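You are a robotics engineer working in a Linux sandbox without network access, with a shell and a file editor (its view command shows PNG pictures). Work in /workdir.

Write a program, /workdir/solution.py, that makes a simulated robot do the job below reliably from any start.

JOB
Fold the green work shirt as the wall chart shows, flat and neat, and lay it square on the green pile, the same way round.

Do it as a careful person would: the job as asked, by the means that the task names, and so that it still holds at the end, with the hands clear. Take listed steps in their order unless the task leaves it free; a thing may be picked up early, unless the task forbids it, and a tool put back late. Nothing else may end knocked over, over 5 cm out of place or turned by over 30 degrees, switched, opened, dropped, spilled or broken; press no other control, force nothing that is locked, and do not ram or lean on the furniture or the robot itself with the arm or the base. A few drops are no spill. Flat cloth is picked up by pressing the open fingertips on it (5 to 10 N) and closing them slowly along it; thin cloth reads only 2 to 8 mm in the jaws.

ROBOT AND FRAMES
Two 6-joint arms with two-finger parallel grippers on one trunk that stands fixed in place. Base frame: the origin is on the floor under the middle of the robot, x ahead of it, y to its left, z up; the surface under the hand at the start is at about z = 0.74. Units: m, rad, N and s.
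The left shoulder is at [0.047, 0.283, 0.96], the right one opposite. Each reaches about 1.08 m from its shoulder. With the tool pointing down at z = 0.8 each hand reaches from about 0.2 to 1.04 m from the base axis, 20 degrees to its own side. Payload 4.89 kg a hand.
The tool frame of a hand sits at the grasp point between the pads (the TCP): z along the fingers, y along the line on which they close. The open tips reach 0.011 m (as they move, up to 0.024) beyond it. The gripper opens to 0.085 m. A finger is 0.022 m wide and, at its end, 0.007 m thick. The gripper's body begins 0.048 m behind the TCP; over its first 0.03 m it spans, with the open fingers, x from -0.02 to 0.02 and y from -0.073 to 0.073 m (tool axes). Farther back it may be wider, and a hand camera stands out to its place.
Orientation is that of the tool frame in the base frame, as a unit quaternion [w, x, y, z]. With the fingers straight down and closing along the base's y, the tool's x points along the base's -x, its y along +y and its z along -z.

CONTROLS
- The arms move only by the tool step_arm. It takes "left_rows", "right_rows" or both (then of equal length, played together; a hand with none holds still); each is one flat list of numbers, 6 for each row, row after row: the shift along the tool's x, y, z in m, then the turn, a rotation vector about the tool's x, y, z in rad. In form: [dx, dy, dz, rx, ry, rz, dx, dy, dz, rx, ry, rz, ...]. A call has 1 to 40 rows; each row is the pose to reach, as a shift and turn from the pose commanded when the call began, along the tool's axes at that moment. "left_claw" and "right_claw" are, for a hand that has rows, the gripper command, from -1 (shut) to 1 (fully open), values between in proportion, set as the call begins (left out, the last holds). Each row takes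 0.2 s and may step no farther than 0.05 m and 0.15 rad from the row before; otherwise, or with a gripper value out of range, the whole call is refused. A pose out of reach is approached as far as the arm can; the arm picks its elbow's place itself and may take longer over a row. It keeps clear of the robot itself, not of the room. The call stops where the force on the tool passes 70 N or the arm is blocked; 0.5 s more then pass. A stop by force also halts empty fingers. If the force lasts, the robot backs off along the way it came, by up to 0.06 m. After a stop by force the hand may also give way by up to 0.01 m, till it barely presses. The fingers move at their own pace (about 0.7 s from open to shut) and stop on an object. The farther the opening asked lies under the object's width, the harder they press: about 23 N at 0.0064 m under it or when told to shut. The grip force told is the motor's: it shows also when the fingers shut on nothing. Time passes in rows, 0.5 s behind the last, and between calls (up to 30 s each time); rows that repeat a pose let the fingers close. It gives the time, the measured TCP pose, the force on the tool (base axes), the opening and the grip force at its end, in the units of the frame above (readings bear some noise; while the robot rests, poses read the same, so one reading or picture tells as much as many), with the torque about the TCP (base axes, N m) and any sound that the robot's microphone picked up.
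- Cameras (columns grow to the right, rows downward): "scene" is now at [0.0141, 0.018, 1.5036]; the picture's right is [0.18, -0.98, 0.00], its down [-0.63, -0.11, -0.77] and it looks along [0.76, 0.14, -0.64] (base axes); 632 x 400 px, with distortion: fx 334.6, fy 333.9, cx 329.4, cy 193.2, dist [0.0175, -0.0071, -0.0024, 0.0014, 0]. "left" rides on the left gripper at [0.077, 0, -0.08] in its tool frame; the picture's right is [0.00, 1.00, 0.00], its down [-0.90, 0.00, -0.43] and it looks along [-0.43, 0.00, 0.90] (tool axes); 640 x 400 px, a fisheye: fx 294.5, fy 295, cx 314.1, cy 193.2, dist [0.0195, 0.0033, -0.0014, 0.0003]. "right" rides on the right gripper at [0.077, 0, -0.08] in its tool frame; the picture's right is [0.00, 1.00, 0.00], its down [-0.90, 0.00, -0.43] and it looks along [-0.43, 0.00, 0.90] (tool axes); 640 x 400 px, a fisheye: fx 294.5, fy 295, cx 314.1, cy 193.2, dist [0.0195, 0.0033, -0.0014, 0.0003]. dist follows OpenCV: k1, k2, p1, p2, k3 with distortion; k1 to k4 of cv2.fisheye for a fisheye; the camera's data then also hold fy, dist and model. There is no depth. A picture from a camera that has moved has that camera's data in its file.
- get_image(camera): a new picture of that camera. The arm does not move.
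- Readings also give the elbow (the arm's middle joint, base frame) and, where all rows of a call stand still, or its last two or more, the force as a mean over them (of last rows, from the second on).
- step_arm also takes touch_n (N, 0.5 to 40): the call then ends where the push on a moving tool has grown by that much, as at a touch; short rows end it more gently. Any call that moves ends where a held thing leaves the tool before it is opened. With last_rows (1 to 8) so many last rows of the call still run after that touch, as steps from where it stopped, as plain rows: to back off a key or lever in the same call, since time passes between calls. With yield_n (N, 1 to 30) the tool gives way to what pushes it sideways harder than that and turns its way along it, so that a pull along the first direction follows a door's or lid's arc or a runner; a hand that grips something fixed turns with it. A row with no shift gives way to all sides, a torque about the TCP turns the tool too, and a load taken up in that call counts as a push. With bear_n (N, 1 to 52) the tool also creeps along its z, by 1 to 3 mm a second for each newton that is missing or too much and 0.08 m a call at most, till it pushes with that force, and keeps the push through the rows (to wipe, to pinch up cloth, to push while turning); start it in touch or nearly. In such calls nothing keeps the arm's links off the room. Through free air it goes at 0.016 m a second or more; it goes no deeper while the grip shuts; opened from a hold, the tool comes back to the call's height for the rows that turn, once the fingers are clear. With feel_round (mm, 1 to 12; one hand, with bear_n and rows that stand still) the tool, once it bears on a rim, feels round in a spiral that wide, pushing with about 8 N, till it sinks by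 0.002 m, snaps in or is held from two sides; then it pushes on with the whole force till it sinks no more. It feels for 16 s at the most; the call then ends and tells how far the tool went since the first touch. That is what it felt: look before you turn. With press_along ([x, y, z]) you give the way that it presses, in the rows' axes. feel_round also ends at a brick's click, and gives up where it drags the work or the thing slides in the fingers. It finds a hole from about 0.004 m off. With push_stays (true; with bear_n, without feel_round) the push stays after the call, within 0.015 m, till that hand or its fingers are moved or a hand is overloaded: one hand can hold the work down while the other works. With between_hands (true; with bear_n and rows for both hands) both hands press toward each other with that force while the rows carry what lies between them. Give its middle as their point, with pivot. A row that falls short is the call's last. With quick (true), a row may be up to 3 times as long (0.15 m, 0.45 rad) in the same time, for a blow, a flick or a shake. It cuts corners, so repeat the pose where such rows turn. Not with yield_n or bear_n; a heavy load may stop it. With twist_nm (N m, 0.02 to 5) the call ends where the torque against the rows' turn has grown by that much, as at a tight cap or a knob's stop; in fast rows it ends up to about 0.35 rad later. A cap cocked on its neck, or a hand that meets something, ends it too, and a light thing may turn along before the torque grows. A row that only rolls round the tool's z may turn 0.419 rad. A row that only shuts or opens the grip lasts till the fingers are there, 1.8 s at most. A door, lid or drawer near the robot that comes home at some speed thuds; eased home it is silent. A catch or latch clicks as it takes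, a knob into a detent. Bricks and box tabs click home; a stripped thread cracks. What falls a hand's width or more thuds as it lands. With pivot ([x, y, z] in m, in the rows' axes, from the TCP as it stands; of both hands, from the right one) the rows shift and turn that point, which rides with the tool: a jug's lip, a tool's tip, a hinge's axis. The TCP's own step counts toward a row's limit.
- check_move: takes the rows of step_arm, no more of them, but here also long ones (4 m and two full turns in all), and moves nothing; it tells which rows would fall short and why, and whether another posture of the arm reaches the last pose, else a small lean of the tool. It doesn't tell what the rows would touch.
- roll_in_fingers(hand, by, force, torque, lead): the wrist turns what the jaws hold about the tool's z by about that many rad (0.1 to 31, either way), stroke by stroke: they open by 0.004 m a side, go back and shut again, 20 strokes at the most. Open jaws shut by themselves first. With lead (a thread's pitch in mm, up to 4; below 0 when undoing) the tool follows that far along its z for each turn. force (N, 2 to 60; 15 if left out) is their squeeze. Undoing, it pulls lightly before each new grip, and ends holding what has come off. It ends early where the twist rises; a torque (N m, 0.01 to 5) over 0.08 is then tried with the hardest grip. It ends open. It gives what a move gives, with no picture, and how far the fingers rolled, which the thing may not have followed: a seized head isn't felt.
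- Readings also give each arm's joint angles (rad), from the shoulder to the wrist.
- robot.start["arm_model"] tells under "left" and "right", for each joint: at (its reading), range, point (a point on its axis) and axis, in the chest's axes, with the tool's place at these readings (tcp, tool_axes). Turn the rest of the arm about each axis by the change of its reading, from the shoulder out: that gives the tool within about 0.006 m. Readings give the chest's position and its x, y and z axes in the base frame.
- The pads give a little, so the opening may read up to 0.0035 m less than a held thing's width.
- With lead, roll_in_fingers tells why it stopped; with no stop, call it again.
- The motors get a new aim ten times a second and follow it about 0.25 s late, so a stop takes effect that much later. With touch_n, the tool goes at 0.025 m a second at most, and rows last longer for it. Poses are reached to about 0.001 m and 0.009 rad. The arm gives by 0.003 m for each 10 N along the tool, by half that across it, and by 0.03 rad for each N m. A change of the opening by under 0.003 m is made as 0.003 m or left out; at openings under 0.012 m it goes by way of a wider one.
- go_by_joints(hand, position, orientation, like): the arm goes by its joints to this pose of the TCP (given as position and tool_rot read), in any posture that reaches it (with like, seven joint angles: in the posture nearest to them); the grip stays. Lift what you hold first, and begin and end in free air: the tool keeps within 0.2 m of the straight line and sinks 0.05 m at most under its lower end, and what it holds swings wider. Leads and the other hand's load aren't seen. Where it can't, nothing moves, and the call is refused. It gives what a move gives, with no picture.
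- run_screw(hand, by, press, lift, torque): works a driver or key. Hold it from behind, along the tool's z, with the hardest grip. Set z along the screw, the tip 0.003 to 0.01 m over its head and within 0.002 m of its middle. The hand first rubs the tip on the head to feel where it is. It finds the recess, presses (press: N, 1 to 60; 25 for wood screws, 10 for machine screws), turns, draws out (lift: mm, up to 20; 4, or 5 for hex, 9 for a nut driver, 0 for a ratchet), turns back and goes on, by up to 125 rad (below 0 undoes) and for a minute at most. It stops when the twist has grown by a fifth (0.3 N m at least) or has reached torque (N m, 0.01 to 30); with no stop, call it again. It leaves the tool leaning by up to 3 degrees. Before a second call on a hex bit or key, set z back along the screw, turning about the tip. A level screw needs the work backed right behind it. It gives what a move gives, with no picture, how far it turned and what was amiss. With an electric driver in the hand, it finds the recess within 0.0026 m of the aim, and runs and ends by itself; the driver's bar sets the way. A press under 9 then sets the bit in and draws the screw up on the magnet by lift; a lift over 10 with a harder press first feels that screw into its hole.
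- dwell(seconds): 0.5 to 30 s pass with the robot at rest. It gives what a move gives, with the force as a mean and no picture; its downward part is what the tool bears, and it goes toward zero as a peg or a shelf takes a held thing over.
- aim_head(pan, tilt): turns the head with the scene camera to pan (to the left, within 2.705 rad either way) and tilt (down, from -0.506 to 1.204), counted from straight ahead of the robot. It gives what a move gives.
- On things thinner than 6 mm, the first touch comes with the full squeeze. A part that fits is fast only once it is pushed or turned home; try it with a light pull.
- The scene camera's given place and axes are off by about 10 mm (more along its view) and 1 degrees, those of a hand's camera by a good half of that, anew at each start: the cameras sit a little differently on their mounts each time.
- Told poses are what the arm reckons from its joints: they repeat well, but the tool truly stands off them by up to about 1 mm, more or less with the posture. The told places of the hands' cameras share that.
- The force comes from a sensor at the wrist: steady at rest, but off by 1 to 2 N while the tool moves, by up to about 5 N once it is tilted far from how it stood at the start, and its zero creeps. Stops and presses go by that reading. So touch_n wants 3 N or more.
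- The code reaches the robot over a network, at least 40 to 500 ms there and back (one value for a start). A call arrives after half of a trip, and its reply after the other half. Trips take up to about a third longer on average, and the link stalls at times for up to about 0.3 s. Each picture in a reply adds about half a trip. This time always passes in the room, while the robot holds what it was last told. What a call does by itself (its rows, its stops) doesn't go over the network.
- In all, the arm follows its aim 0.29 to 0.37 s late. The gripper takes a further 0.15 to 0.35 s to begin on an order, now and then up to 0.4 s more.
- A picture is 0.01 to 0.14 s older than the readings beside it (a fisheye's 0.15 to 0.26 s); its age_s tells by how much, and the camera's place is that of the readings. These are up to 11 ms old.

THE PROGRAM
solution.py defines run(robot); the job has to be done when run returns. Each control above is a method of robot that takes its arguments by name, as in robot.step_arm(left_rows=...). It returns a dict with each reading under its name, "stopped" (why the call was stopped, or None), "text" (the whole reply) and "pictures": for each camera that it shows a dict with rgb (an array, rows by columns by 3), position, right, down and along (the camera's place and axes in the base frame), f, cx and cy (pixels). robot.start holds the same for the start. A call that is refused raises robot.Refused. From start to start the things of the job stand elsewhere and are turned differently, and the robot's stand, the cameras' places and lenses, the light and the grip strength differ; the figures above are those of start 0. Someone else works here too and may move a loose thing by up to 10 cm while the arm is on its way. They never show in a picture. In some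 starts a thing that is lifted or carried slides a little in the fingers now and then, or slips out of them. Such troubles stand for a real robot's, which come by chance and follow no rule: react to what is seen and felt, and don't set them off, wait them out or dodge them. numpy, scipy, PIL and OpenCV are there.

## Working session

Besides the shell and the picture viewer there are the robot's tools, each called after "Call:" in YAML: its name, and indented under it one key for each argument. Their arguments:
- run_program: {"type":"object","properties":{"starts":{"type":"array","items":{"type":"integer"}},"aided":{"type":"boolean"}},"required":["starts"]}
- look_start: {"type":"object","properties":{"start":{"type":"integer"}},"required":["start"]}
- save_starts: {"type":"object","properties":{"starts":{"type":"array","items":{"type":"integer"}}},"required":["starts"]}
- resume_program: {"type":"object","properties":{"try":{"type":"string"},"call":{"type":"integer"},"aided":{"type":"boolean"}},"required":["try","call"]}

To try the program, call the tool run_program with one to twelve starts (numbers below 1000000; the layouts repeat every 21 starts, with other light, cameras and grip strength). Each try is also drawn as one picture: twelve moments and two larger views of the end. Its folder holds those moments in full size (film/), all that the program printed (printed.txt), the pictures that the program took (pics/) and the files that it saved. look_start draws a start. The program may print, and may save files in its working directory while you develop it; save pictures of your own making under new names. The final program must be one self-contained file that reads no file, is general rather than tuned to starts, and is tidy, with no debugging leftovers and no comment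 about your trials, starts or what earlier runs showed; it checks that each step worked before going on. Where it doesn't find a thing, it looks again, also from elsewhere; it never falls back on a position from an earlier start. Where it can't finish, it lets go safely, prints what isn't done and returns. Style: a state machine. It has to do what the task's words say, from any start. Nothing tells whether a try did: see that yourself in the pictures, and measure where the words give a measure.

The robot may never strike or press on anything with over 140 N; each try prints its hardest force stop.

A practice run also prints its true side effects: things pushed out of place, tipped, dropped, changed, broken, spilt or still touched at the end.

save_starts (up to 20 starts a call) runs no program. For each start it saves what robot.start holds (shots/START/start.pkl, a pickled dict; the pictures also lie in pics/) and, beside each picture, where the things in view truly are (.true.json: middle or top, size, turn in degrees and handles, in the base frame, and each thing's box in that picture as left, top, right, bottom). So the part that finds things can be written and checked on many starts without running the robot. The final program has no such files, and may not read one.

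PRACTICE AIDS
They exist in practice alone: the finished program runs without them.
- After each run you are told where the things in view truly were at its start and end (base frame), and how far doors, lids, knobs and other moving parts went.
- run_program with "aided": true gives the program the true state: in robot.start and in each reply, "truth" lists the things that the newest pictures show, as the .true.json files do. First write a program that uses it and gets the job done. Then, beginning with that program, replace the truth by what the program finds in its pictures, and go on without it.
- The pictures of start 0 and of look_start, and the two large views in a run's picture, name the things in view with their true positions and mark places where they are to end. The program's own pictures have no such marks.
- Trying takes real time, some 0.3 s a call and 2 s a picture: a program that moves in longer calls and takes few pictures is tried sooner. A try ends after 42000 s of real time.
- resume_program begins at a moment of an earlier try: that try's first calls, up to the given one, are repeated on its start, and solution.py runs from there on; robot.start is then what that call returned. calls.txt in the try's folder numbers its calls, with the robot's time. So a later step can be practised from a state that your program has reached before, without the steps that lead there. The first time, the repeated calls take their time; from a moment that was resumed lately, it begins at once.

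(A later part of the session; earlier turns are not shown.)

```bash
cd /workdir; ls runs/010_start17 runs/010_start17/pics runs/010_start17/film; cat dev/pm.py; cat dev/fin.py; cat build.sh; cat src/s9_debug.py
```

```text
runs/010_start17:
calls.txt
film
film.png
log.txt
pics
printed.txt
solution.py
states.txt

runs/010_start17/film:
00_106s.png
01_107s.png
02_111s.png
03_120s.png
04_125s.png
05_132s.png
06_132s.png
07_137s.png
08_149s.png
09_153s.png
10_159s.png
11_159s.png

runs/010_start17/pics:
077_scene.json
077_scene.png
079_left.json
079_left.png
080_right.json
080_right.png
081_scene.json
081_scene.png
084_left.json
084_left.png
085_right.json
085_right.png
088_scene.json
088_scene.png
089_left.json
089_left.png
090_right.json
090_right.png
092_left.json
092_left.png
093_right.json
093_right.png
094_scene.json
094_scene.png
100_scene.json
100_scene.png
102_left.json
102_left.png
103_right.json
103_right.png
104_scene.json
104_scene.png
108_left.json
108_left.png
109_right.json
109_right.png
112_scene.json
112_scene.png
113_left.json
113_left.png
114_right.json
114_right.png
116_scene.json
116_scene.png
117_left.json
117_left.png
118_right.json
118_right.png
120_left.json
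120_left.png
121_right.json
121_right.png
122_scene.json
122_scene.png
"""pm.py cols width run:n,n,n run:n ... -> pics/a.png ; n = my call number. Hand pictures are turned upright."""
import sys,re,glob,cv2,numpy as np
def files(run):
    ns=[int(m[1]) for l in open(f'/workdir/runs/{run}/log.txt') for m in [re.match(r'#(\d+) \S+ get_image',l)] if m]
    fs=sorted(f for f in glob.glob(f'/workdir/runs/{run}/pics/*.png') if '/000_' not in f)
    return dict(zip(ns,fs))
def sheet(ims,cols,fn='/workdir/pics/a.png'):
    while len(ims)%cols: ims.append(ims[0]*0)
    cv2.imwrite(fn,np.vstack([np.hstack(ims[i:i+cols]) for i in range(0,len(ims),cols)]))
if __name__=='__main__':
    cols,w=int(sys.argv[1]),int(sys.argv[2]); ims=[]
    for a in sys.argv[3:]:
        run,ns=a.split(':'); F=files(run)
        for n in ns.split(','):
            im=cv2.imread(F[int(n)])
            if 'scene' not in F[int(n)]: im=im[::-1,::-1]
            im=cv2.resize(im,(w,w*400//632),interpolation=cv2.INTER_AREA if w<632 else cv2.INTER_CUBIC); cv2.putText(im,run.split('start')[1]+':'+n,(4,16),0,.55,(0,255,255),2); ims.append(im)
    sheet(ims,cols)
"""fin.py run,run,... : the close-ups of the check, in the pile's frame, with the pile's outline."""
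from stage import *
def frozen(run,name,k=-1):
    rs=[r for r in (eval(l) for l in open(f'/workdir/runs/{run}/states.txt')) if r[1]==name]
    return rs[k] if rs else None
def thaw(o):
    if isinstance(o,tuple) and o and o[0]=='__obj__':
        x=globals()[o[1]].__new__(globals()[o[1]]); x.__dict__.update({k:thaw(v) for k,v in o[2].items()}); return x
    if isinstance(o,tuple) and o and o[0]=='__arr__': return np.array(o[1])
    if type(o) is dict: return {k:thaw(v) for k,v in o.items()}
    return o
class Light:
    """A run read from its states.txt (also a resumed one)."""
    def __init__(s,run,name='check',k=-1):
        s.run=run; s.F=files(run); s.n,_,job,room=frozen(run,name,k); s.job,s.room=thaw(job),thaw(room)
        s.T={}; s.state={}; s.pinch={}; n=0
        for l in open(f'/workdir/runs/{run}/log.txt'):
            m=re.match(r'#(\d+) (\S+)',l)
            if m:
                n=int(m[1]); s.state[n]=m[2]
                if n-1 in s.T: s.T[n]=s.T[n-1]
            if l.startswith('     T') and 'own_corners' in l: s.T[n]=ast.literal_eval(l[7:])
            if l.startswith('     pinch'): s.pinch[n+1]=eval(l[11:])
    def view(s,n):
        c=s.F[n][:-4].split('_')[-1]; return View(c,load(s.F[n][:-4]),s.job.eyes.mounts[c],np.array(s.job.eyes.first[c].wood))
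def framed(v,box,h,k=1000,hx=.25,hy=.22):
    px,py=int(2*hx*k),int(2*hy*k); a,b=np.meshgrid((px/2-np.arange(px))/k,(py/2-np.arange(py))/k,indexing='ij')
    g=(box.middle+a[...,None]*box.along+b[...,None]*box.across).astype('f4'); u,w=v.pixels(np.dstack([g,np.full((px,py),TABLE+h,'f4')]))
    im=np.ascontiguousarray(np.clip(cv2.remap(v.picture['rgb'],u,w,cv2.INTER_CUBIC)*(185/np.exp(v.wood[2])),0,255).astype('u1')[...,::-1])
    p=lambda a,b:(int(round(py/2-b*k)),int(round(px/2-a*k)))
    return im,p
if __name__=='__main__':
    ims=[]; o=dict(name='check',k=-1,h=.05,which=(-2,-1),cols=4); o.update(eval(sys.argv[2]) if len(sys.argv)>2 else {})
    for run in sys.argv[1].split(','):
        if not frozen(run,o['name'],o['k']): continue
        R=Light(run,o['name'],o['k']); pile=R.room.pile; ns=[n for n in looks(R,o['name'],o['k'])]; T=R.T.get(ns[-1])
        for i in o['which']:
            im,p=framed(R.view(ns[i]),pile,o['h'])
            for a in(-1,1):
                for b in(-1,1): cv2.line(im,p(a*.18,b*.143),p(a*.15,b*.143),(0,255,255),1); cv2.line(im,p(a*.18,b*.143),p(a*.18,b*.113),(0,255,255),1)
            if T:
                for q in T['own_corners']+[T['neck']]: cv2.circle(im,p(*pile.local(vec(*q[:2]))),2,(0,0,255),-1)
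            cv2.putText(im,f"{run} #{ns[i]} top {T['top_z']-.779:.3f}" if T else run,(4,14),0,.5,(0,255,255),1); ims.append(im)
        if T: print(run,ns,'own',[[*np.round(pile.local(vec(*q[:2])),3).tolist(),round(q[2]-.779,3)] for q in T['own_corners']+[T['neck']]],'corners',np.round(pile.local(np.array(T['corners'])[:,:2]),3).tolist())
    sheet(ims,o['cols'])
#!/bin/bash
# build.sh [debug [run state key=value...]|final]
cd /workdir; cat src/s1_geom.py src/s2_vision.py src/s3_motion.py src/s4_states.py > /workdir/built.py
if [ "$1" = debug ]; then shift; python dev/mkdebug.py "$@"; elif [ "$1" = final ]; then cp built.py solution.py; fi


# ================================================================ practice only
import time as _time, pickle as _pickle, base64 as _b64
_LOG = open('log.txt', 'w')
_T0 = _time.time()
_NOW = {'state': 'start', 'n': 0}
exec(_VARIANTS)


def log(*a):
    print(*a, file=_LOG, flush=True)


def _r(v, k=3):
    return np.round(np.asarray(v, float), k).tolist()


class Logged:
    def __init__(self, robot):
        self.r, self.start, self.Refused, self.last = robot, robot.start, robot.Refused, None
        self.note('start', robot.start, {})

    def note(self, name, r, k):
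        extra = {a: b for a, b in k.items() if not a.endswith('_rows')}
        rows = max([len(b) // 6 for a, b in k.items() if a.endswith('_rows')] + [0])
        log(f"#{_NOW['n']} {_NOW['state']} {name} rows={rows} {extra} t={r.get('time')} wall={_time.time() - _T0:.0f} stopped={r.get('stopped')}")
        if name == 'step_arm':
            for h in HANDS:
                if h + '_rows' in k:
                    log('    ', h, _r(r[h + '_position'], 4), 'F', _r(r[h + '_wrist_force'], 1), 'w', r[h + '_gripper_width'])
        for t in r.get('truth') or []:
            if t['name'] == 'green work shirt' and t != self.last or 'folded green' in t['name'] and (name == 'start' or _NOW['state'] in ('measure_packet', 'return_pile') and name == 'get_image' and k['camera'] == 'right'):
                if t['name'] == 'green work shirt':
                    self.last = t
                log('     T', {a: b for a, b in t.items() if a != 'box'})

    def __getattr__(self, name):
        def call(**k):
            try:
                r = getattr(self.r, name)(**k)
            except self.Refused as e:
                log('REFUSED', name, e)
                raise
            _NOW['n'] += 1
            self.note(name, r, k)
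            return r
        return call


def expect(condition, otherwise):
    if not condition:
        log('UNLIKE', otherwise)
        if not any(k in otherwise for k in LAX):
            raise Unlike(otherwise)


def _freeze(o):
    if isinstance(o, View):
        return ('__obj__', 'View', {'wood': _freeze(np.array(o.wood))})
    if type(o).__name__ in ('Box', 'Print', 'Room', 'Arms', 'Eyes', 'Job'):
        return ('__obj__', type(o).__name__, {k: _freeze(v) for k, v in vars(o).items() if k not in ('robot', 'room') and not callable(v)})
    if type(o) is dict:
        return {k: _freeze(v) for k, v in o.items() if k not in ('pictures', 'truth', 'text', 'arm_model')}
    if isinstance(o, np.ndarray):
        return ('__arr__', o.tolist())
    if isinstance(o, np.generic):
        return o.item()
    return o


def _thaw(o):
    if isinstance(o, tuple) and o and o[0] == '__obj__':
        x = globals()[o[1]].__new__(globals()[o[1]])
        x.__dict__.update({k: _thaw(v) for k, v in o[2].items()})
        return x
    if isinstance(o, tuple) and o and o[0] == '__arr__':
        return np.array(o[1])
    if type(o) is dict:
        return {k: _thaw(v) for k, v in o.items()}
    return o


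def _wrap_state(name):
    f = getattr(Job, name)

    def g(self):
        _NOW['state'] = name
        log('=====', name, self.arms.state['time'])
        with open('states.txt', 'a') as out:
            print(repr((_NOW['n'], name, _freeze(self), _freeze(self.room))), file=out)
        if self.arms.state['time'] > STOP_AT or name in UNTIL and _NOW.get('begun'):
            print('stopped before', name)
            return None
        _NOW['begun'] = True
        if FORCE == 'tail' and name == 'lay_half_folded' and not _NOW.get('forced'):
            _NOW['forced'] = 1
            raise Unlike('forced')
        try:
            return f(self)
        except (Trouble, Unlike) as e:
            if isinstance(e, Unlike) and name in END_ON:
                print('ended in', name, e)
                return None
            raise
        except Exception as e:
            import traceback
            log(traceback.format_exc())
            print('crash', repr(e))
            return None
    g.__name__ = name
    setattr(Job, name, g)


_look, _move, _pinch, _stretch = Job.look, Arms.move, Arms.pinch, Arms.stretch
_LATE = ('smooth_first_side', 'fold_second_side', 'fold_hem_up', 'make_room', 'turn_over')


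def _closeups(self, at, d=0.14):
    stop = {h: vantage(h, at + [0.0, d * SIDE[h]], -SIDE[h] * QUARTER, 0.24) for h in HANDS if span(h, at + [0.0, d * SIDE[h]]) < 0.95}
    back = {h: self.arms.here(h) for h in stop}
    _move(self.arms, [stop], rest=2)
    for h in stop:
        self.robot.get_image(camera=h)
    if len(stop) == 2:
        _move(self.arms, [back])


def _look2(self, targets, inward=0.0):
    views = _look(self, targets, inward)
    if _NOW['state'] in _LATE + ('check', 'measure_packet'):
        self.robot.get_image(camera='scene')
    if _NOW['state'] in CLOSE and _NOW.get('closed') != _NOW['state']:
        _NOW['closed'] = _NOW['state']
        _closeups(self, self.room.pile.middle if _NOW['state'] == 'check' else self.shirt_at)
    return views


def _move2(self, stops, *a, **k):
    _move(self, stops, *a, **k)
    if len(self.shut) and _NOW['state'] in ('hang_by_hem', 'lay_face_down', 'lay_diagonal', 'swap_hands') + _LATE:
        self.robot.get_image(camera='scene')
        if _NOW['state'] in SEE:
            for h in HANDS:
                self.robot.get_image(camera=h)


def _pinch2(self, spots, *a, **k):
    log('     pinch', {h: (_r(a.position), round(float(a.yaw), 2)) for h, a in spots.items()})
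    _pinch(self, spots, *a, **k)
    if _NOW['state'] in SEE:
        for h in spots:
            self.robot.get_image(camera=h)


def _stretch2(self, most):
    r = _stretch(self, most)
    log('     stretch', round(r, 4))
    return r


_hanging = Job.hanging


def _hanging2(self, top, kind):
    d = _hanging(self, top, kind)
    log('     hanging', kind, len(d), _r(np.percentile(d, [0, 50, 100])) if len(d) else None)
    if FORCE == 'swap' and kind == PALE and not _NOW.get('forced'):
        _NOW['forced'] = 1
        return np.full(100, PRINT_AT)
    return d


Job.hanging = _hanging2
Job.look, Arms.move, Arms.pinch, Arms.stretch = _look2, _move2, _pinch2, _stretch2
exec(_EXTRA)
for _n in [n for n, f in vars(Job).items() if n in STATES or n.startswith('x_')]:
    _wrap_state(_n)


def run(robot):
    globals().update(COMMON)
    if RESUME:
        _NOW['n'], name, job, room = RESUME
        job, room, robot = _thaw(job), _thaw(room), Logged(robot)
        job.robot = job.arms.robot = job.eyes.robot = robot
        job.room = job.arms.room = room
        job.after_return = None
        for v in job.eyes.first.values():
            v.wood = np.array(v.wood)
        job.run(getattr(job, BEGIN or name))
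        return
    key = round(robot.start['left_position'][0], 4)
    globals().update(VARIANTS.get(key, {}))
    log('variant', VARIANTS.get(key))
    job = Job(Logged(robot))
    job.run(job.survey)
```

```bash
cd /workdir/dev; sed -i "s|    return dict(zip(ns,fs))|    if len(fs)==len(ns)+1: fs=fs[1:]\n    return dict(zip(ns,fs))|" pm.py; python pm.py 3 632 010_start17:63,66,67,69,70,71,73,74,75 && echo ok
```

```text
ok
```

View /workdir/pics/a.png

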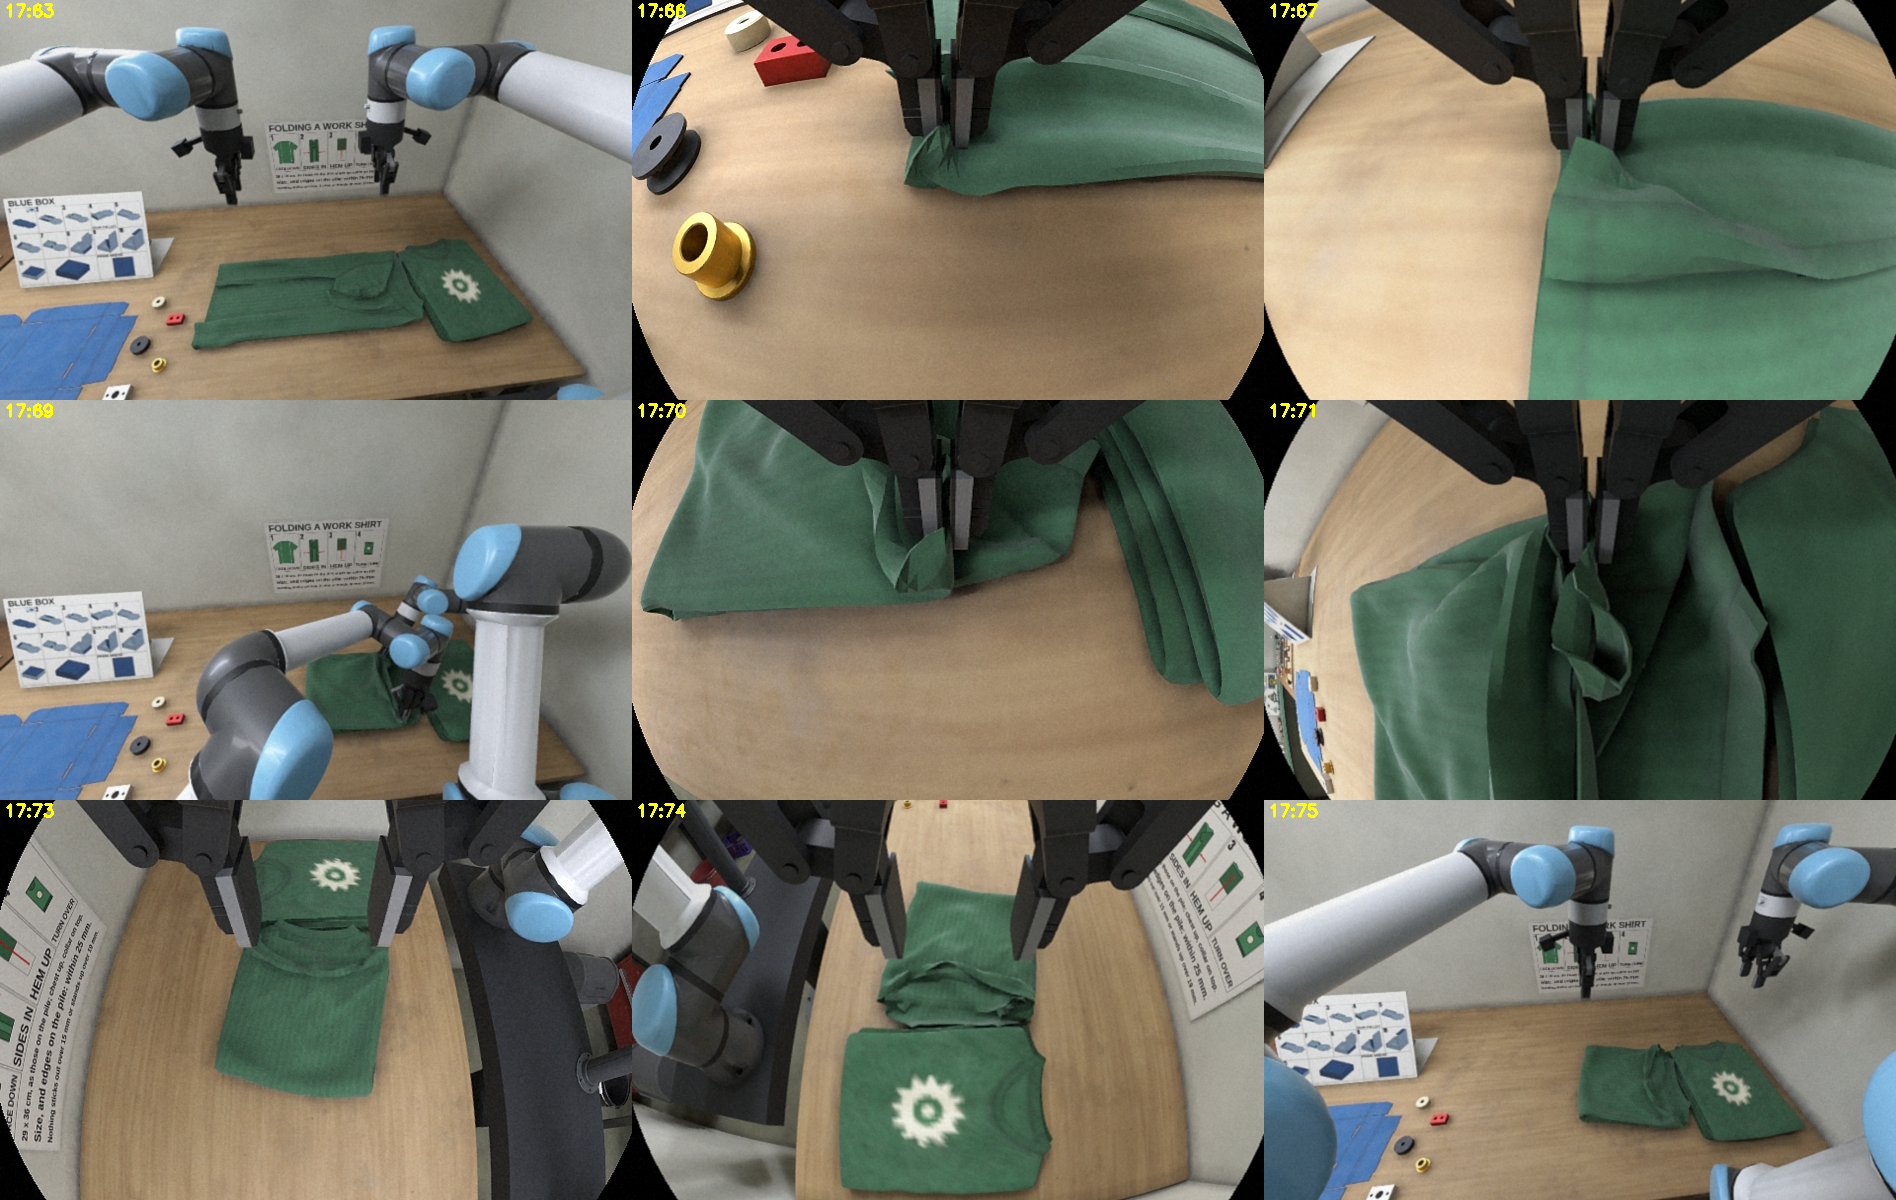

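```bash
cd /workdir/dev; python pm.py 3 632 010_start17:82,83,84,88,89,91,92,93,95,96,97,100 && echo ok
```

```text
ok
```

View /workdir/pics/a.png

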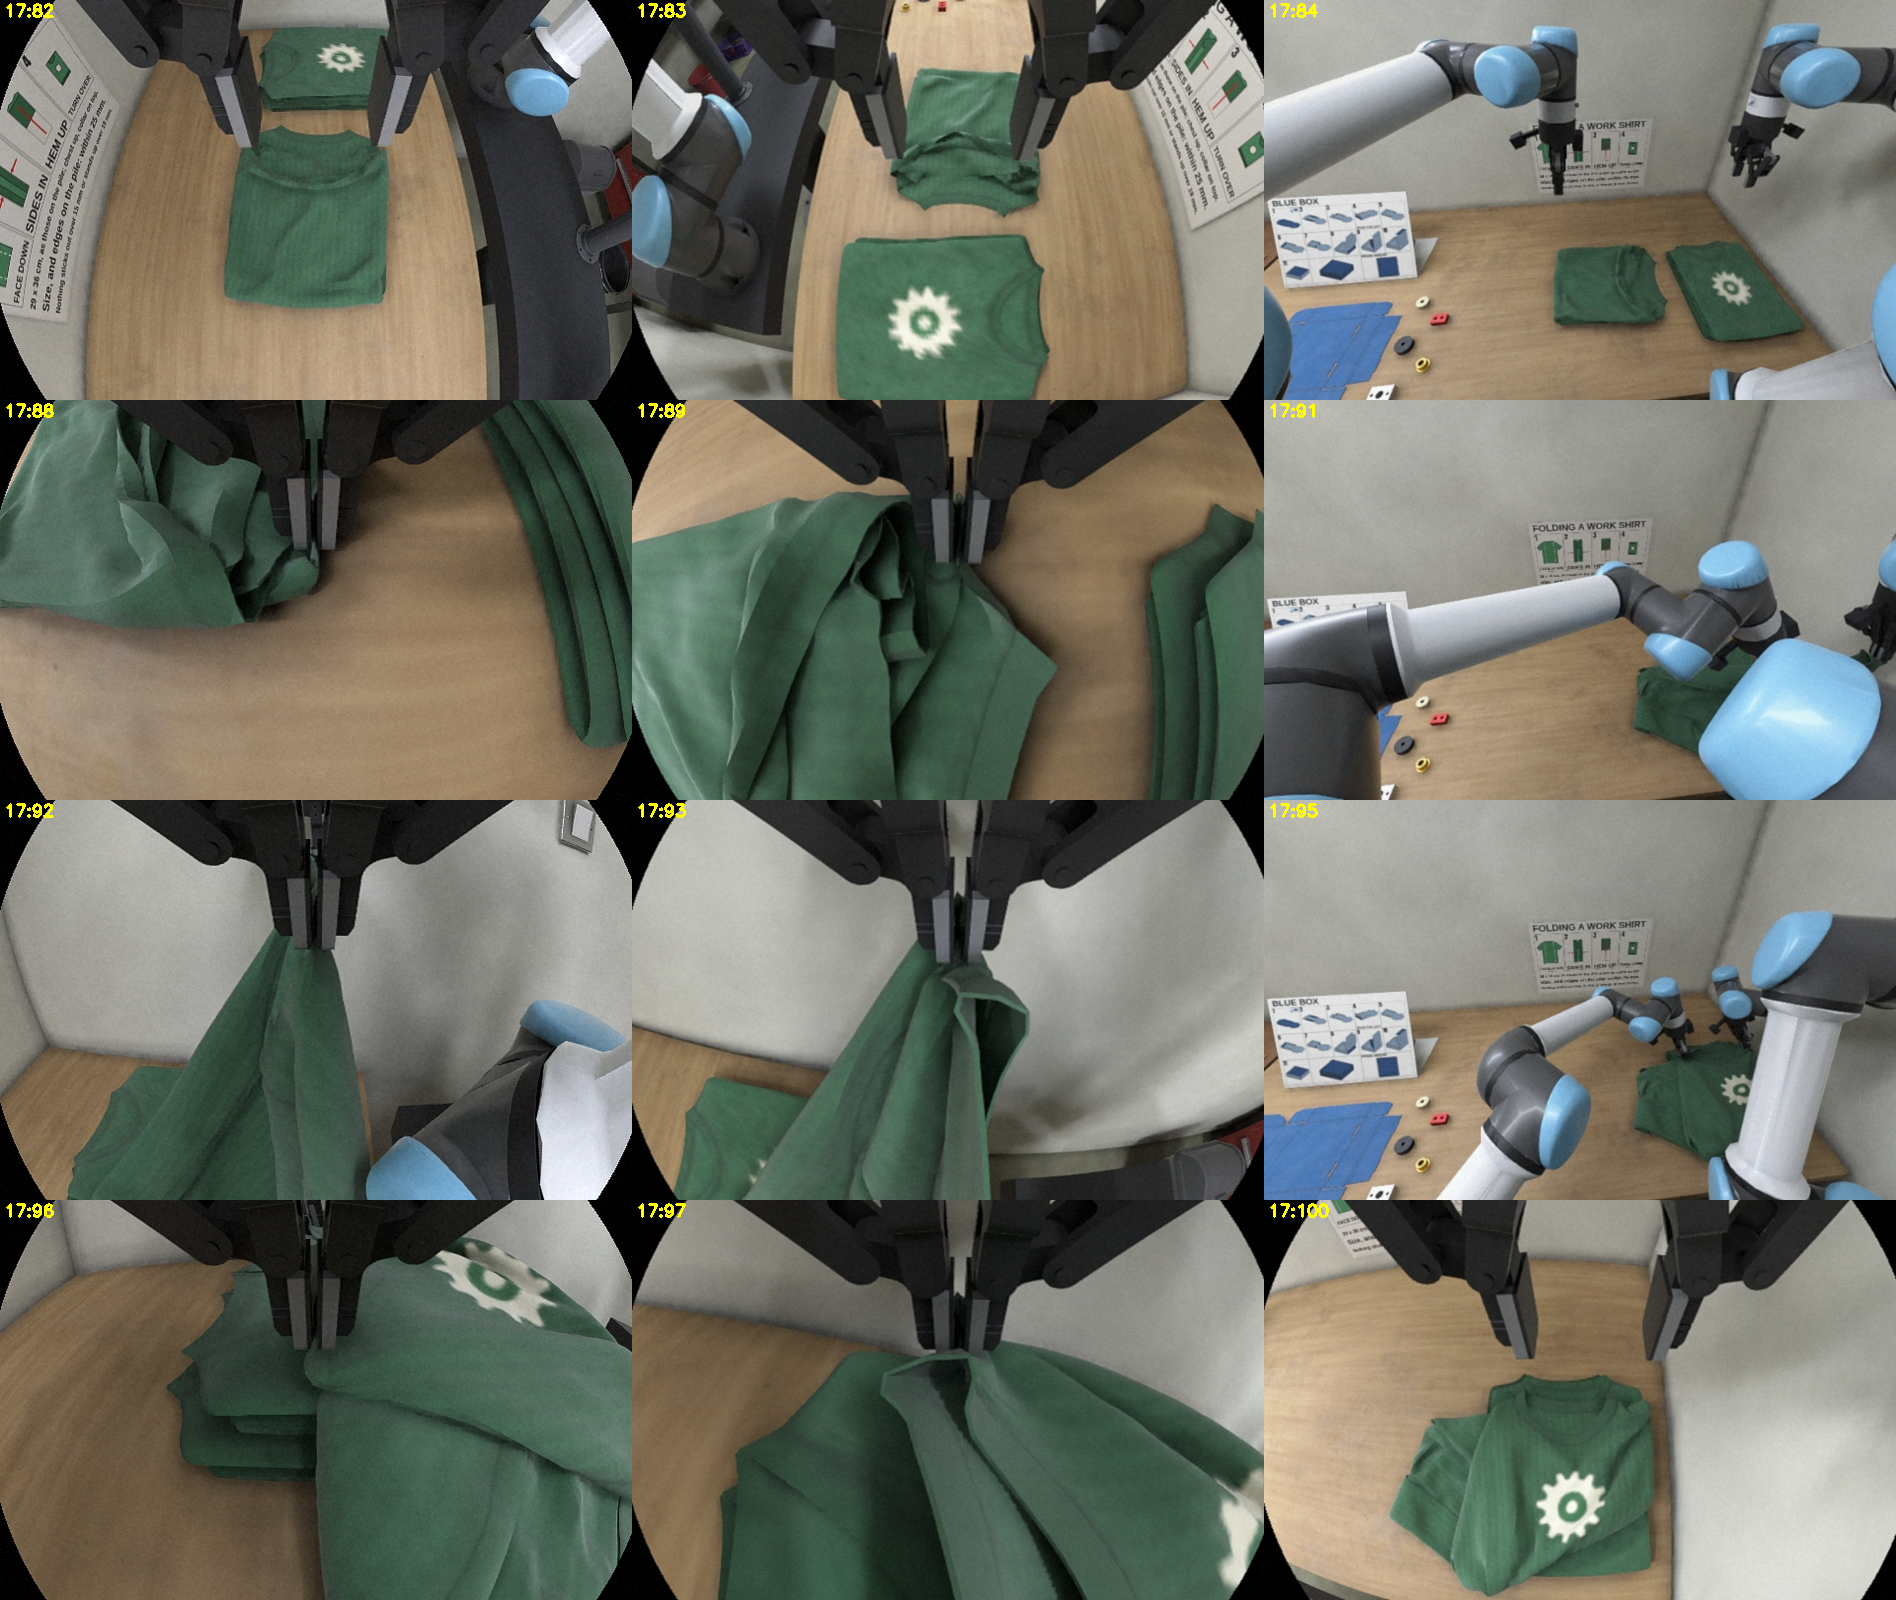

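```bash
cd /workdir/dev; cat stage.py | head -40; grep -n "wall=" ../runs/010_start17/log.txt | awk '{print $1,$2,$3,$(NF-2),$(NF-1)}' | sed -n '1p;10p;14p;24p;$p'; grep "     T" ../runs/010_start17/log.txt | cut -c1-420
```

```text
"""stage.py batch state [starts] -> pics/a.png: merged top views at the look of a state, with truth."""
import sys,pickle,os; from rv import *
def get(run):
    return Run(run)
def merged(R,ns,mid,hx,hy,k=700,h=.005,gain=1.):
    px,py=int(2*hx*k),int(2*hy*k)
    g=np.stack(np.meshgrid(mid[0]+(px/2-np.arange(px))/k,mid[1]+(py/2-np.arange(py))/k,indexing='ij'),-1).astype('f4')
    best=np.full((px,py),-9.);out=np.zeros((px,py,3),'u1')
    for n in ns:
        v=R.view(n); u,w=v.pixels(np.dstack([g,np.full((px,py),TABLE+h,'f4')]))
        wood=np.exp(v.wood[2]); im=np.clip(cv2.remap(v.picture['rgb'],u,w,cv2.INTER_CUBIC)*(gain*175/wood),0,255).astype('u1')[...,::-1]
        d=np.linalg.norm(np.dstack([g-v.place[:2],np.full((px,py),v.place[2]-TABLE)]),axis=2)
        fing=cv2.remap(grown((v.kinds==UNSEEN)|(v.kinds==THING)&(np.arange(400)[:,None]>215),3).astype('u1'),u,w,cv2.INTER_NEAREST)
        sc=np.where((u>2)&(u<637)&(w>2)&(w<397),-d-2*fing,-8)
        m=sc>best; out[m]=im[m]; best[m]=sc[m]
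    class T: pass
    t=T(); t.im=np.ascontiguousarray(out); t.p=lambda q:(int(round(py/2-(q[1]-mid[1])*k)),int(round(px/2-(q[0]-mid[0])*k)))
    t.dot=lambda q,c=(0,0,255),r=2:cv2.circle(t.im,t.p(q),r,c,-1)
    t.line=lambda a,b,c=(0,255,255):cv2.line(t.im,t.p(a),t.p(b),c,1)
    t.text=lambda s,y=16:cv2.putText(t.im,s,(4,y),0,.5,(0,255,255),1)
    def grip(pos,yaw,op=.045):
        for s in(-1,1): m=vec(*pos[:2])+s*left_of(heading(yaw))*op/2; t.line(m-.011*heading(yaw),m+.011*heading(yaw))
    t.grip=grip
    return t
def looks(R,state,which=0):
    """hand pictures of the which-th visit to a state, taken after the hands were raised"""
    ns=[n for n in sorted(R.state) if R.state[n]==state]; visits=[]
    log=open(f'/workdir/runs/{R.run}/log.txt').read().split('\n'); cur=None; out=[]; n=0; moved=False
    for l in log:
        if l.startswith('====='):
            cur=[] if l.split()[1]==state else None; moved=False
            if cur is not None: out.append(cur)
        m=re.match(r'#(\d+) \S+ (\S+) rows=\d+ (\{.*\})',l)
        if m and cur is not None:
            if m[2]=='step_arm': moved=True
            elif moved and 'scene' not in m[3]: cur.append(int(m[1]))
    return out[which] if len(out)>which else []
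if __name__=='__main__':
    b,state=sys.argv[1:3]; starts=sys.argv[3].split(',') if len(sys.argv)>3 and sys.argv[3]!='all' else sorted((d.split('start')[1] for d in glob.glob(f'/workdir/runs/{b}_*')),key=int)
    o=dict(k=700,cols=3,hx=.3,hy=.4,h=.005,which=0); o.update(eval(sys.argv[4]) if len(sys.argv)>4 else {})
1:#59 start start t=106.5 wall=10
26:#68 fold_hem_up step_arm t=119.9 wall=408
36:#72 measure_packet step_arm t=124.4 wall=573
70:#82 measure_packet get_image t=None wall=880
115:#101 check get_image t=None wall=1417
     T {'name': 'green work shirt', 'centre': [0.501, -0.036, 0.747], 'corners': [[0.365, 0.331, 0.76], [0.373, -0.331, 0.753], [0.637, -0.329, 0.753], [0.645, 0.32, 0.75]], 'top_z': 0.789, 'own_corners': [[0.424, 0.338, 0.749], [0.584, 0.319, 0.761], [0.484, -0.218, 0.769], [0.557, -0.195, 0.745]], 'lies_open': 0.53, 'neck': [0.496, -0.332, 0.756]}
     T {'name': 'folded green shirt', 'centre': [0.499, -0.467, 0.749], 'size': [0.286, 0.372, 0.02], 'yaw': -85.0, 'tilt': 0, 'foot_top_z': [0.736, 0.762]}
     T {'name': 'folded green shirt', 'centre': [0.484, -0.481, 0.769], 'size': [0.286, 0.372, 0.02], 'yaw': -82.0, 'tilt': 0, 'foot_top_z': [0.76, 0.779]}
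     T {'name': 'green work shirt', 'centre': [0.5, -0.035, 0.747], 'corners': [[0.365, 0.331, 0.76], [0.373, -0.331, 0.753], [0.637, -0.329, 0.753], [0.646, 0.32, 0.749]], 'top_z': 0.789, 'own_corners': [[0.424, 0.338, 0.749], [0.56, 0.316, 0.761], [0.476, -0.212, 0.771], [0.548, -0.197, 0.745]], 'lies_open': 0.54, 'neck': [0.496, -0.332, 0.756]}
     T {'name': 'green work shirt', 'centre': [0.5, -0.035, 0.747], 'corners': [[0.353, 0.322, 0.749], [0.373, -0.331, 0.753], [0.637, -0.329, 0.753], [0.648, 0.319, 0.746]], 'top_z': 0.789, 'own_corners': [[0.423, 0.338, 0.751], [0.56, 0.316, 0.76], [0.476, -0.212, 0.771], [0.548, -0.197, 0.745]], 'lies_open': 0.54, 'neck': [0.496, -0.332, 0.756]}
     T {'name': 'green work shirt', 'centre': [0.501, -0.026, 0.747], 'corners': [[0.363, 0.331, 0.742], [0.372, -0.322, 0.753], [0.637, -0.324, 0.752], [0.636, 0.319, 0.755]], 'top_z': 0.786, 'own_corners': [[0.406, 0.341, 0.762], [0.58, 0.323, 0.755], [0.477, -0.203, 0.771], [0.55, -0.189, 0.745]], 'lies_open': 0.53, 'neck': [0.495, -0.33, 0.75]}
     T {'name': 'green work shirt', 'centre': [0.501, -0.026, 0.747], 'corners': [[0.363, 0.332, 0.742], [0.372, -0.322, 0.753], [0.637, -0.324, 0.752], [0.636, 0.319, 0.755]], 'top_z': 0.786, 'own_corners': [[0.406, 0.341, 0.762], [0.58, 0.323, 0.755], [0.477, -0.203, 0.771], [0.55, -0.189, 0.745]], 'lies_open': 0.53, 'neck': [0.495, -0.33, 0.75]}
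     T {'name': 'green work shirt', 'centre': [0.501, -0.026, 0.747], 'corners': [[0.363, 0.331, 0.742], [0.372, -0.322, 0.753], [0.637, -0.324, 0.752], [0.636, 0.319, 0.755]], 'top_z': 0.786, 'own_corners': [[0.406, 0.341, 0.762], [0.58, 0.323, 0.755], [0.477, -0.203, 0.771], [0.55, -0.189, 0.745]], 'lies_open': 0.53, 'neck': [0.495, -0.33, 0.75]}
     T {'name': 'green work shirt', 'centre': [0.497, -0.145, 0.752], 'corners': [[0.367, 0.004, 0.753], [0.364, -0.314, 0.756], [0.637, -0.322, 0.751], [0.634, 0.002, 0.767]], 'top_z': 0.792, 'own_corners': [[0.413, -0.264, 0.789], [0.563, -0.286, 0.781], [0.475, -0.207, 0.764], [0.549, -0.188, 0.745]], 'lies_open': 0.28, 'neck': [0.494, -0.329, 0.749]}
     T {'name': 'green work shirt', 'centre': [0.497, -0.145, 0.752], 'corners': [[0.367, 0.004, 0.753], [0.364, -0.314, 0.756], [0.637, -0.322, 0.751], [0.634, 0.002, 0.766]], 'top_z': 0.792, 'own_corners': [[0.413, -0.263, 0.788], [0.562, -0.285, 0.781], [0.475, -0.207, 0.764], [0.549, -0.188, 0.745]], 'lies_open': 0.28, 'neck': [0.494, -0.329, 0.749]}
     T {'name': 'green work shirt', 'centre': [0.497, -0.145, 0.752], 'corners': [[0.367, 0.004, 0.753], [0.364, -0.314, 0.756], [0.637, -0.322, 0.751], [0.634, 0.002, 0.766]], 'top_z': 0.792, 'own_corners': [[0.413, -0.263, 0.789], [0.562, -0.285, 0.781], [0.475, -0.207, 0.764], [0.549, -0.188, 0.745]], 'lies_open': 0.28, 'neck': [0.494, -0.329, 0.749]}
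     T {'name': 'green work shirt', 'centre': [0.516, -0.179, 0.751], 'corners': [[0.342, -0.306, 0.763], [0.636, -0.345, 0.747], [0.67, -0.053, 0.766], [0.406, -0.01, 0.753]], 'top_z': 0.799, 'own_corners': [[0.4, -0.324, 0.746], [0.585, -0.337, 0.763], [0.488, -0.241, 0.764], [0.56, -0.227, 0.745]], 'lies_open': 0.28, 'neck': [0.492, -0.347, 0.756]}
     T {'name': 'folded green shirt', 'centre': [0.475, -0.501, 0.769], 'size': [0.286, 0.372, 0.02], 'yaw': -88.0, 'tilt': 0, 'foot_top_z': [0.76, 0.779]}
     T {'name': 'folded green shirt', 'centre': [0.495, -0.485, 0.749], 'size': [0.286, 0.372, 0.02], 'yaw': -89.0, 'tilt': 0, 'foot_top_z': [0.736, 0.762]}
     T {'name': 'green work shirt', 'centre': [0.516, -0.178, 0.75], 'corners': [[0.342, -0.306, 0.764], [0.636, -0.345, 0.747], [0.67, -0.047, 0.749], [0.407, -0.007, 0.744]], 'top_z': 0.798, 'own_corners': [[0.4, -0.323, 0.746], [0.585, -0.337, 0.763], [0.488, -0.24, 0.764], [0.56, -0.227, 0.745]], 'lies_open': 0.28, 'neck': [0.492, -0.347, 0.756]}
     T {'name': 'green work shirt', 'centre': [0.516, -0.178, 0.75], 'corners': [[0.342, -0.306, 0.764], [0.636, -0.345, 0.747], [0.67, -0.047, 0.749], [0.408, -0.007, 0.744]], 'top_z': 0.798, 'own_corners': [[0.4, -0.323, 0.746], [0.585, -0.337, 0.763], [0.488, -0.24, 0.764], [0.56, -0.227, 0.745]], 'lies_open': 0.28, 'neck': [0.492, -0.347, 0.756]}
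     T {'name': 'green work shirt', 'centre': [0.519, -0.167, 0.75], 'corners': [[0.361, -0.318, 0.751], [0.637, -0.346, 0.747], [0.677, -0.044, 0.741], [0.403, -0.004, 0.751]], 'top_z': 0.787, 'own_corners': [[0.403, -0.307, 0.747], [0.588, -0.325, 0.759], [0.492, -0.226, 0.764], [0.564, -0.216, 0.745]], 'lies_open': 0.28, 'neck': [0.492, -0.345, 0.753]}
     T {'name': 'green work shirt', 'centre': [0.529, -0.094, 0.751], 'corners': [[0.383, -0.261, 0.751], [0.663, -0.275, 0.748], [0.67, 0.052, 0.766], [0.399, 0.053, 0.755]], 'top_z': 0.785, 'own_corners': [[0.424, -0.245, 0.747], [0.61, -0.241, 0.752], [0.51, -0.159, 0.763], [0.578, -0.142, 0.745]], 'lies_open': 0.29, 'neck': [0.515, -0.282, 0.742]}
     T {'name': 'green work shirt', 'centre': [0.529, -0.094, 0.751], 'corners': [[0.383, -0.26, 0.75], [0.663, -0.275, 0.748], [0.67, 0.052, 0.766], [0.399, 0.053, 0.755]], 'top_z': 0.785, 'own_corners': [[0.424, -0.245, 0.747], [0.61, -0.241, 0.753], [0.51, -0.159, 0.763], [0.578, -0.142, 0.745]], 'lies_open': 0.29, 'neck': [0.515, -0.282, 0.742]}
     T {'name': 'green work shirt', 'centre': [0.529, -0.094, 0.75], 'corners': [[0.383, -0.261, 0.75], [0.663, -0.275, 0.748], [0.669, 0.051, 0.762], [0.405, 0.064, 0.756]], 'top_z': 0.784, 'own_corners': [[0.424, -0.245, 0.747], [0.61, -0.241, 0.752], [0.51, -0.159, 0.763], [0.578, -0.142, 0.745]], 'lies_open': 0.3, 'neck': [0.515, -0.282, 0.742]}
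     T {'name': 'folded green shirt', 'centre': [0.475, -0.501, 0.769], 'size': [0.286, 0.372, 0.02], 'yaw': -88.0, 'tilt': 0, 'foot_top_z': [0.76, 0.779]}
     T {'name': 'folded green shirt', 'centre': [0.495, -0.485, 0.749], 'size': [0.286, 0.372, 0.02], 'yaw': -89.0, 'tilt': 0, 'foot_top_z': [0.736, 0.762]}
     T {'name': 'green work shirt', 'centre': [0.529, -0.094, 0.75], 'corners': [[0.383, -0.261, 0.749], [0.662, -0.275, 0.75], [0.669, 0.051, 0.762], [0.405, 0.064, 0.756]], 'top_z': 0.783, 'own_corners': [[0.424, -0.246, 0.745], [0.611, -0.241, 0.753], [0.51, -0.159, 0.763], [0.578, -0.142, 0.745]], 'lies_open': 0.3, 'neck': [0.515, -0.282, 0.742]}
     T {'name': 'green work shirt', 'centre': [0.529, -0.094, 0.75], 'corners': [[0.383, -0.261, 0.749], [0.662, -0.275, 0.75], [0.669, 0.051, 0.762], [0.405, 0.064, 0.756]], 'top_z': 0.783, 'own_corners': [[0.424, -0.246, 0.745], [0.611, -0.24, 0.753], [0.51, -0.159, 0.763], [0.578, -0.142, 0.745]], 'lies_open': 0.3, 'neck': [0.515, -0.282, 0.742]}
     T {'name': 'green work shirt', 'centre': [0.532, -0.104, 0.75], 'corners': [[0.386, -0.26, 0.755], [0.664, -0.269, 0.747], [0.679, 0.035, 0.763], [0.414, 0.061, 0.757]], 'top_z': 0.783, 'own_corners': [[0.424, -0.256, 0.742], [0.608, -0.255, 0.75], [0.511, -0.169, 0.763], [0.578, -0.154, 0.745]], 'lies_open': 0.29, 'neck': [0.512, -0.28, 0.748]}
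     T {'name': 'green work shirt', 'centre': [0.347, -0.419, 0.865], 'corners': [[0.224, -0.405, 0.821], [0.294, -0.648, 1.083], [0.559, -0.248, 0.752], [0.363, -0.167, 0.746]], 'top_z': 1.117, 'own_corners': [[0.433, -0.24, 0.742], [0.553, -0.24, 0.742], [0.321, -0.546, 0.93], [0.308, -0.426, 0.823]], 'lies_open': 0.29, 'neck': [0.282, -0.497, 1.103]}
     T {'name': 'green work shirt', 'centre': [0.347, -0.419, 0.865], 'corners': [[0.225, -0.407, 0.807], [0.294, -0.648, 1.083], [0.559, -0.248, 0.752], [0.363, -0.167, 0.746]], 'top_z': 1.117, 'own_corners': [[0.433, -0.24, 0.742], [0.553, -0.24, 0.742], [0.321, -0.546, 0.93], [0.308, -0.425, 0.824]], 'lies_open': 0.29, 'neck': [0.282, -0.497, 1.103]}
     T {'name': 'green work shirt', 'centre': [0.347, -0.419, 0.865], 'corners': [[0.224, -0.406, 0.807], [0.294, -0.648, 1.083], [0.559, -0.248, 0.752], [0.363, -0.167, 0.746]], 'top_z': 1.117, 'own_corners': [[0.433, -0.24, 0.742], [0.553, -0.24, 0.742], [0.321, -0.545, 0.93], [0.308, -0.424, 0.824]], 'lies_open': 0.29, 'neck': [0.282, -0.497, 1.103]}
     T {'name': 'green work shirt', 'centre': [0.347, -0.419, 0.865], 'corners': [[0.225, -0.406, 0.807], [0.294, -0.648, 1.083], [0.559, -0.248, 0.752], [0.363, -0.167, 0.746]], 'top_z': 1.117, 'own_corners': [[0.433, -0.24, 0.742], [0.553, -0.24, 0.742], [0.321, -0.546, 0.93], [0.308, -0.425, 0.824]], 'lies_open': 0.29, 'neck': [0.283, -0.497, 1.103]}
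     T {'name': 'green work shirt', 'centre': [0.426, -0.421, 0.781], 'corners': [[0.363, -0.167, 0.746], [0.411, -0.628, 0.792], [0.582, -0.635, 0.8], [0.555, -0.229, 0.749]], 'top_z': 0.829, 'own_corners': [[0.433, -0.241, 0.742], [0.553, -0.241, 0.742], [0.425, -0.58, 0.798], [0.329, -0.428, 0.786]], 'lies_open': 0.33, 'neck': [0.579, -0.489, 0.814]}
     T {'name': 'green work shirt', 'centre': [0.424, -0.421, 0.78], 'corners': [[0.256, -0.328, 0.749], [0.418, -0.639, 0.793], [0.585, -0.639, 0.806], [0.555, -0.229, 0.749]], 'top_z': 0.827, 'own_corners': [[0.433, -0.241, 0.742], [0.553, -0.24, 0.742], [0.422, -0.581, 0.799], [0.328, -0.428, 0.786]], 'lies_open': 0.35, 'neck': [0.591, -0.495, 0.781]}
```

```bash
cd /workdir; cat src/s1_geom.py | sed -n 1,167p
```

```text
"""Fold the green work shirt as the wall chart shows and lay it square on the green pile."""
import itertools

import cv2
import numpy as np
from scipy.optimize import least_squares
from scipy.spatial.transform import Rotation

LEFT, RIGHT = 'left', 'right'
HANDS = (LEFT, RIGHT)
SIDE = {LEFT: 1.0, RIGHT: -1.0}
OTHER = {LEFT: RIGHT, RIGHT: LEFT}
TABLE = 0.74

# The shirt, measured from its hem and its middle line, and its folded size.
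PRINT_AT, COLLAR_AT = 0.479, 0.665
FOLDED_WIDTH, FOLDED_LENGTH, COLLAR_TO_FOLD = 0.286, 0.36, 0.08


class Trouble(Exception):
    """A move or a grip did not come out as it should."""


class Missed(Trouble):
    """A pinch caught too little of the cloth."""


class Unlike(Exception):
    """The shirt does not lie as the next step needs it."""


def expect(condition, otherwise):
    if not condition:
        raise Unlike(otherwise)


# ---------------------------------------------------------------- geometry

def vec(*values):
    return np.array(values, float)


def norm(v):
    return float(np.linalg.norm(v))


def unit(v):
    return np.asarray(v, float) / (norm(v) + 1e-12)


def heading(angle):
    return vec(np.cos(angle), np.sin(angle))


def angle_of(v):
    return float(np.arctan2(v[1], v[0]))


def left_of(v):
    return vec(-v[1], v[0])


def wrap(angle, period=2 * np.pi):
    return (angle + period / 2) % period - period / 2


def above(xy, height):
    """The point that lies a given height over a place on the table."""
    return vec(xy[0], xy[1], TABLE + height)


def turn(rotation_vector):
    return Rotation.from_rotvec(rotation_vector).as_matrix()


def turn_between(a, b):
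    return Rotation.from_matrix(a.T @ b).as_rotvec()


def tool_frame(yaw, lean=(0.0, 0.0)):
    """Fingers down, turned by yaw, then leant so that they point along the level vector lean (rad)."""
    lean = np.asarray(lean, float)
    axis = np.stack([lean[..., 1], -lean[..., 0], 0 * lean[..., 0]], -1)
    c, s = np.cos(yaw), np.sin(yaw)
    return turn(axis) @ np.array([[-c, -s, 0], [-s, c, 0], [0, 0, -1]])


# ---------------------------------------------------------------- the arms

UPPER_ARM, FOREARM, WRIST, TOOL, WRIST_OFFSET = 0.425, 0.392, 0.100, 0.242, 0.134
FINGERTIP = 0.023
STRETCH = 0.806
BALL_RADII = vec(0.075, 0.075, 0.06, 0.06, 0.065, 0.065, 0.05, 0.045, 0.045, 0.05, 0.05, 0.05, 0.05,
                 0.05, 0.045, 0.042, 0.04, 0.024, 0.024, 0.027, 0.012)


def arm_base(hand):
    return vec(0.06, 0.42 * SIDE[hand], 0.96)


def span(hand, point):
    """Level distance of a point from the arm's base."""
    return norm(np.asarray(point)[:2] - arm_base(hand)[:2])


def farthest_x(hand, y, radius):
    """The largest x at this y that lies within a radius of the arm's base."""
    base = arm_base(hand)
    return base[0] + np.sqrt(max(radius ** 2 - (y - base[1]) ** 2, 0.0))


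def arm_shape(hand, tip, frames):
    """For several tool frames at one fingertip place: balls that cover the arm, its stretch and two wrist angles."""
    s, base, up = SIDE[hand], arm_base(hand), vec(0, 0, 1)
    x, y, z = frames[:, :, 0], frames[:, :, 1], frames[:, :, 2]
    position = tip - FINGERTIP * z
    hub = position - TOOL * z
    w = hub - base
    r = np.sqrt(np.maximum(w[:, 0] ** 2 + w[:, 1] ** 2 - WRIST_OFFSET ** 2, 1e-6))
    azimuth = np.arctan2(w[:, 1], w[:, 0]) + s * np.arctan2(WRIST_OFFSET, r)
    out = np.stack([np.cos(azimuth), np.sin(azimuth), 0 * r], 1)
    inner = s * np.stack([out[:, 1], -out[:, 0], 0 * r], 1)
    pitch = np.arctan2((z * out).sum(1), -z[:, 2])
    link = out * np.cos(pitch)[:, None] + up * np.sin(pitch)[:, None]
    a, b = r - WRIST * np.cos(pitch), w[:, 2] - WRIST * np.sin(pitch)
    stretch = np.hypot(a, b)
    bend = np.arccos(np.clip((stretch ** 2 - UPPER_ARM ** 2 - FOREARM ** 2) / (2 * UPPER_ARM * FOREARM), -1, 1))
    lift = np.arctan2(a, b) - np.arctan2(FOREARM * np.sin(bend), UPPER_ARM + FOREARM * np.cos(bend))
    elbow = base + UPPER_ARM * (out * np.sin(lift)[:, None] + up * np.cos(lift)[:, None])
    knuckle = hub - WRIST * link
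    wrist = knuckle - WRIST_OFFSET * inner
    sideways = (z * inner).sum(1)
    roll = np.arctan2(-(x * np.cross(z, link)).sum(1), -(x * link).sum(1))
    balls = [base + 0 * inner] + [base + 0.137 * inner + t * (elbow - base) for t in (0, 0.3, 0.65, 1)]
    balls += [elbow + t * (wrist - elbow) for t in (0, 0.25, 0.5, 0.75, 1)]
    balls += [(wrist + knuckle) / 2, knuckle, hub - 0.02 * z, hub + 0.04 * z]
    balls += [position - d * z for d in (0.15, 0.11, 0.075)]
    balls += [position - 0.055 * z + d * y for d in (-0.04, 0.04)]
    balls += [position + 0.085 * x - 0.09 * z, position - 0.01 * z]
    return np.stack(balls, 1), stretch, sideways, roll


class Room:
    """The table's edges, the walls and the strip that is free to work on."""

    def __init__(self):
        self.front, self.back, self.wall = 0.0, 2.0, -2.0
        self.left, self.tall, self.pile = 2.0, 2.0, None

    def right(self):
        return float(self.pile.corners()[:, 1].max())

    def ground(self, point, margin=0.035):
        """Height over the table of what lies at or close to a place."""
        return self.pile.gear.height if self.pile.covers(point[:2], margin) else 0.0

    def clearance(self, points):
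        """Distance of points from the table, what stands on it, the walls and the robot's own stand."""
        x, y, z = points[..., 0], points[..., 1], points[..., 2]
        floor = TABLE + 0.025 * (y > self.left - 0.02)
        if self.pile:
            floor = floor + self.pile.gear.height * self.pile.covers(points[..., :2], 0.02)
        sign = np.stack([self.tall - y, self.front + 0.4 - x, z - TABLE - 0.23])
        stand = np.stack([x - 0.17, z - 0.8])
        return np.min([z - floor, self.back - x, y - self.wall, np.hypot(x, y) - 0.1,
                       np.linalg.norm(np.maximum(sign, 0), axis=0),
                       np.linalg.norm(np.maximum(stand, 0), axis=0)], axis=0)
```

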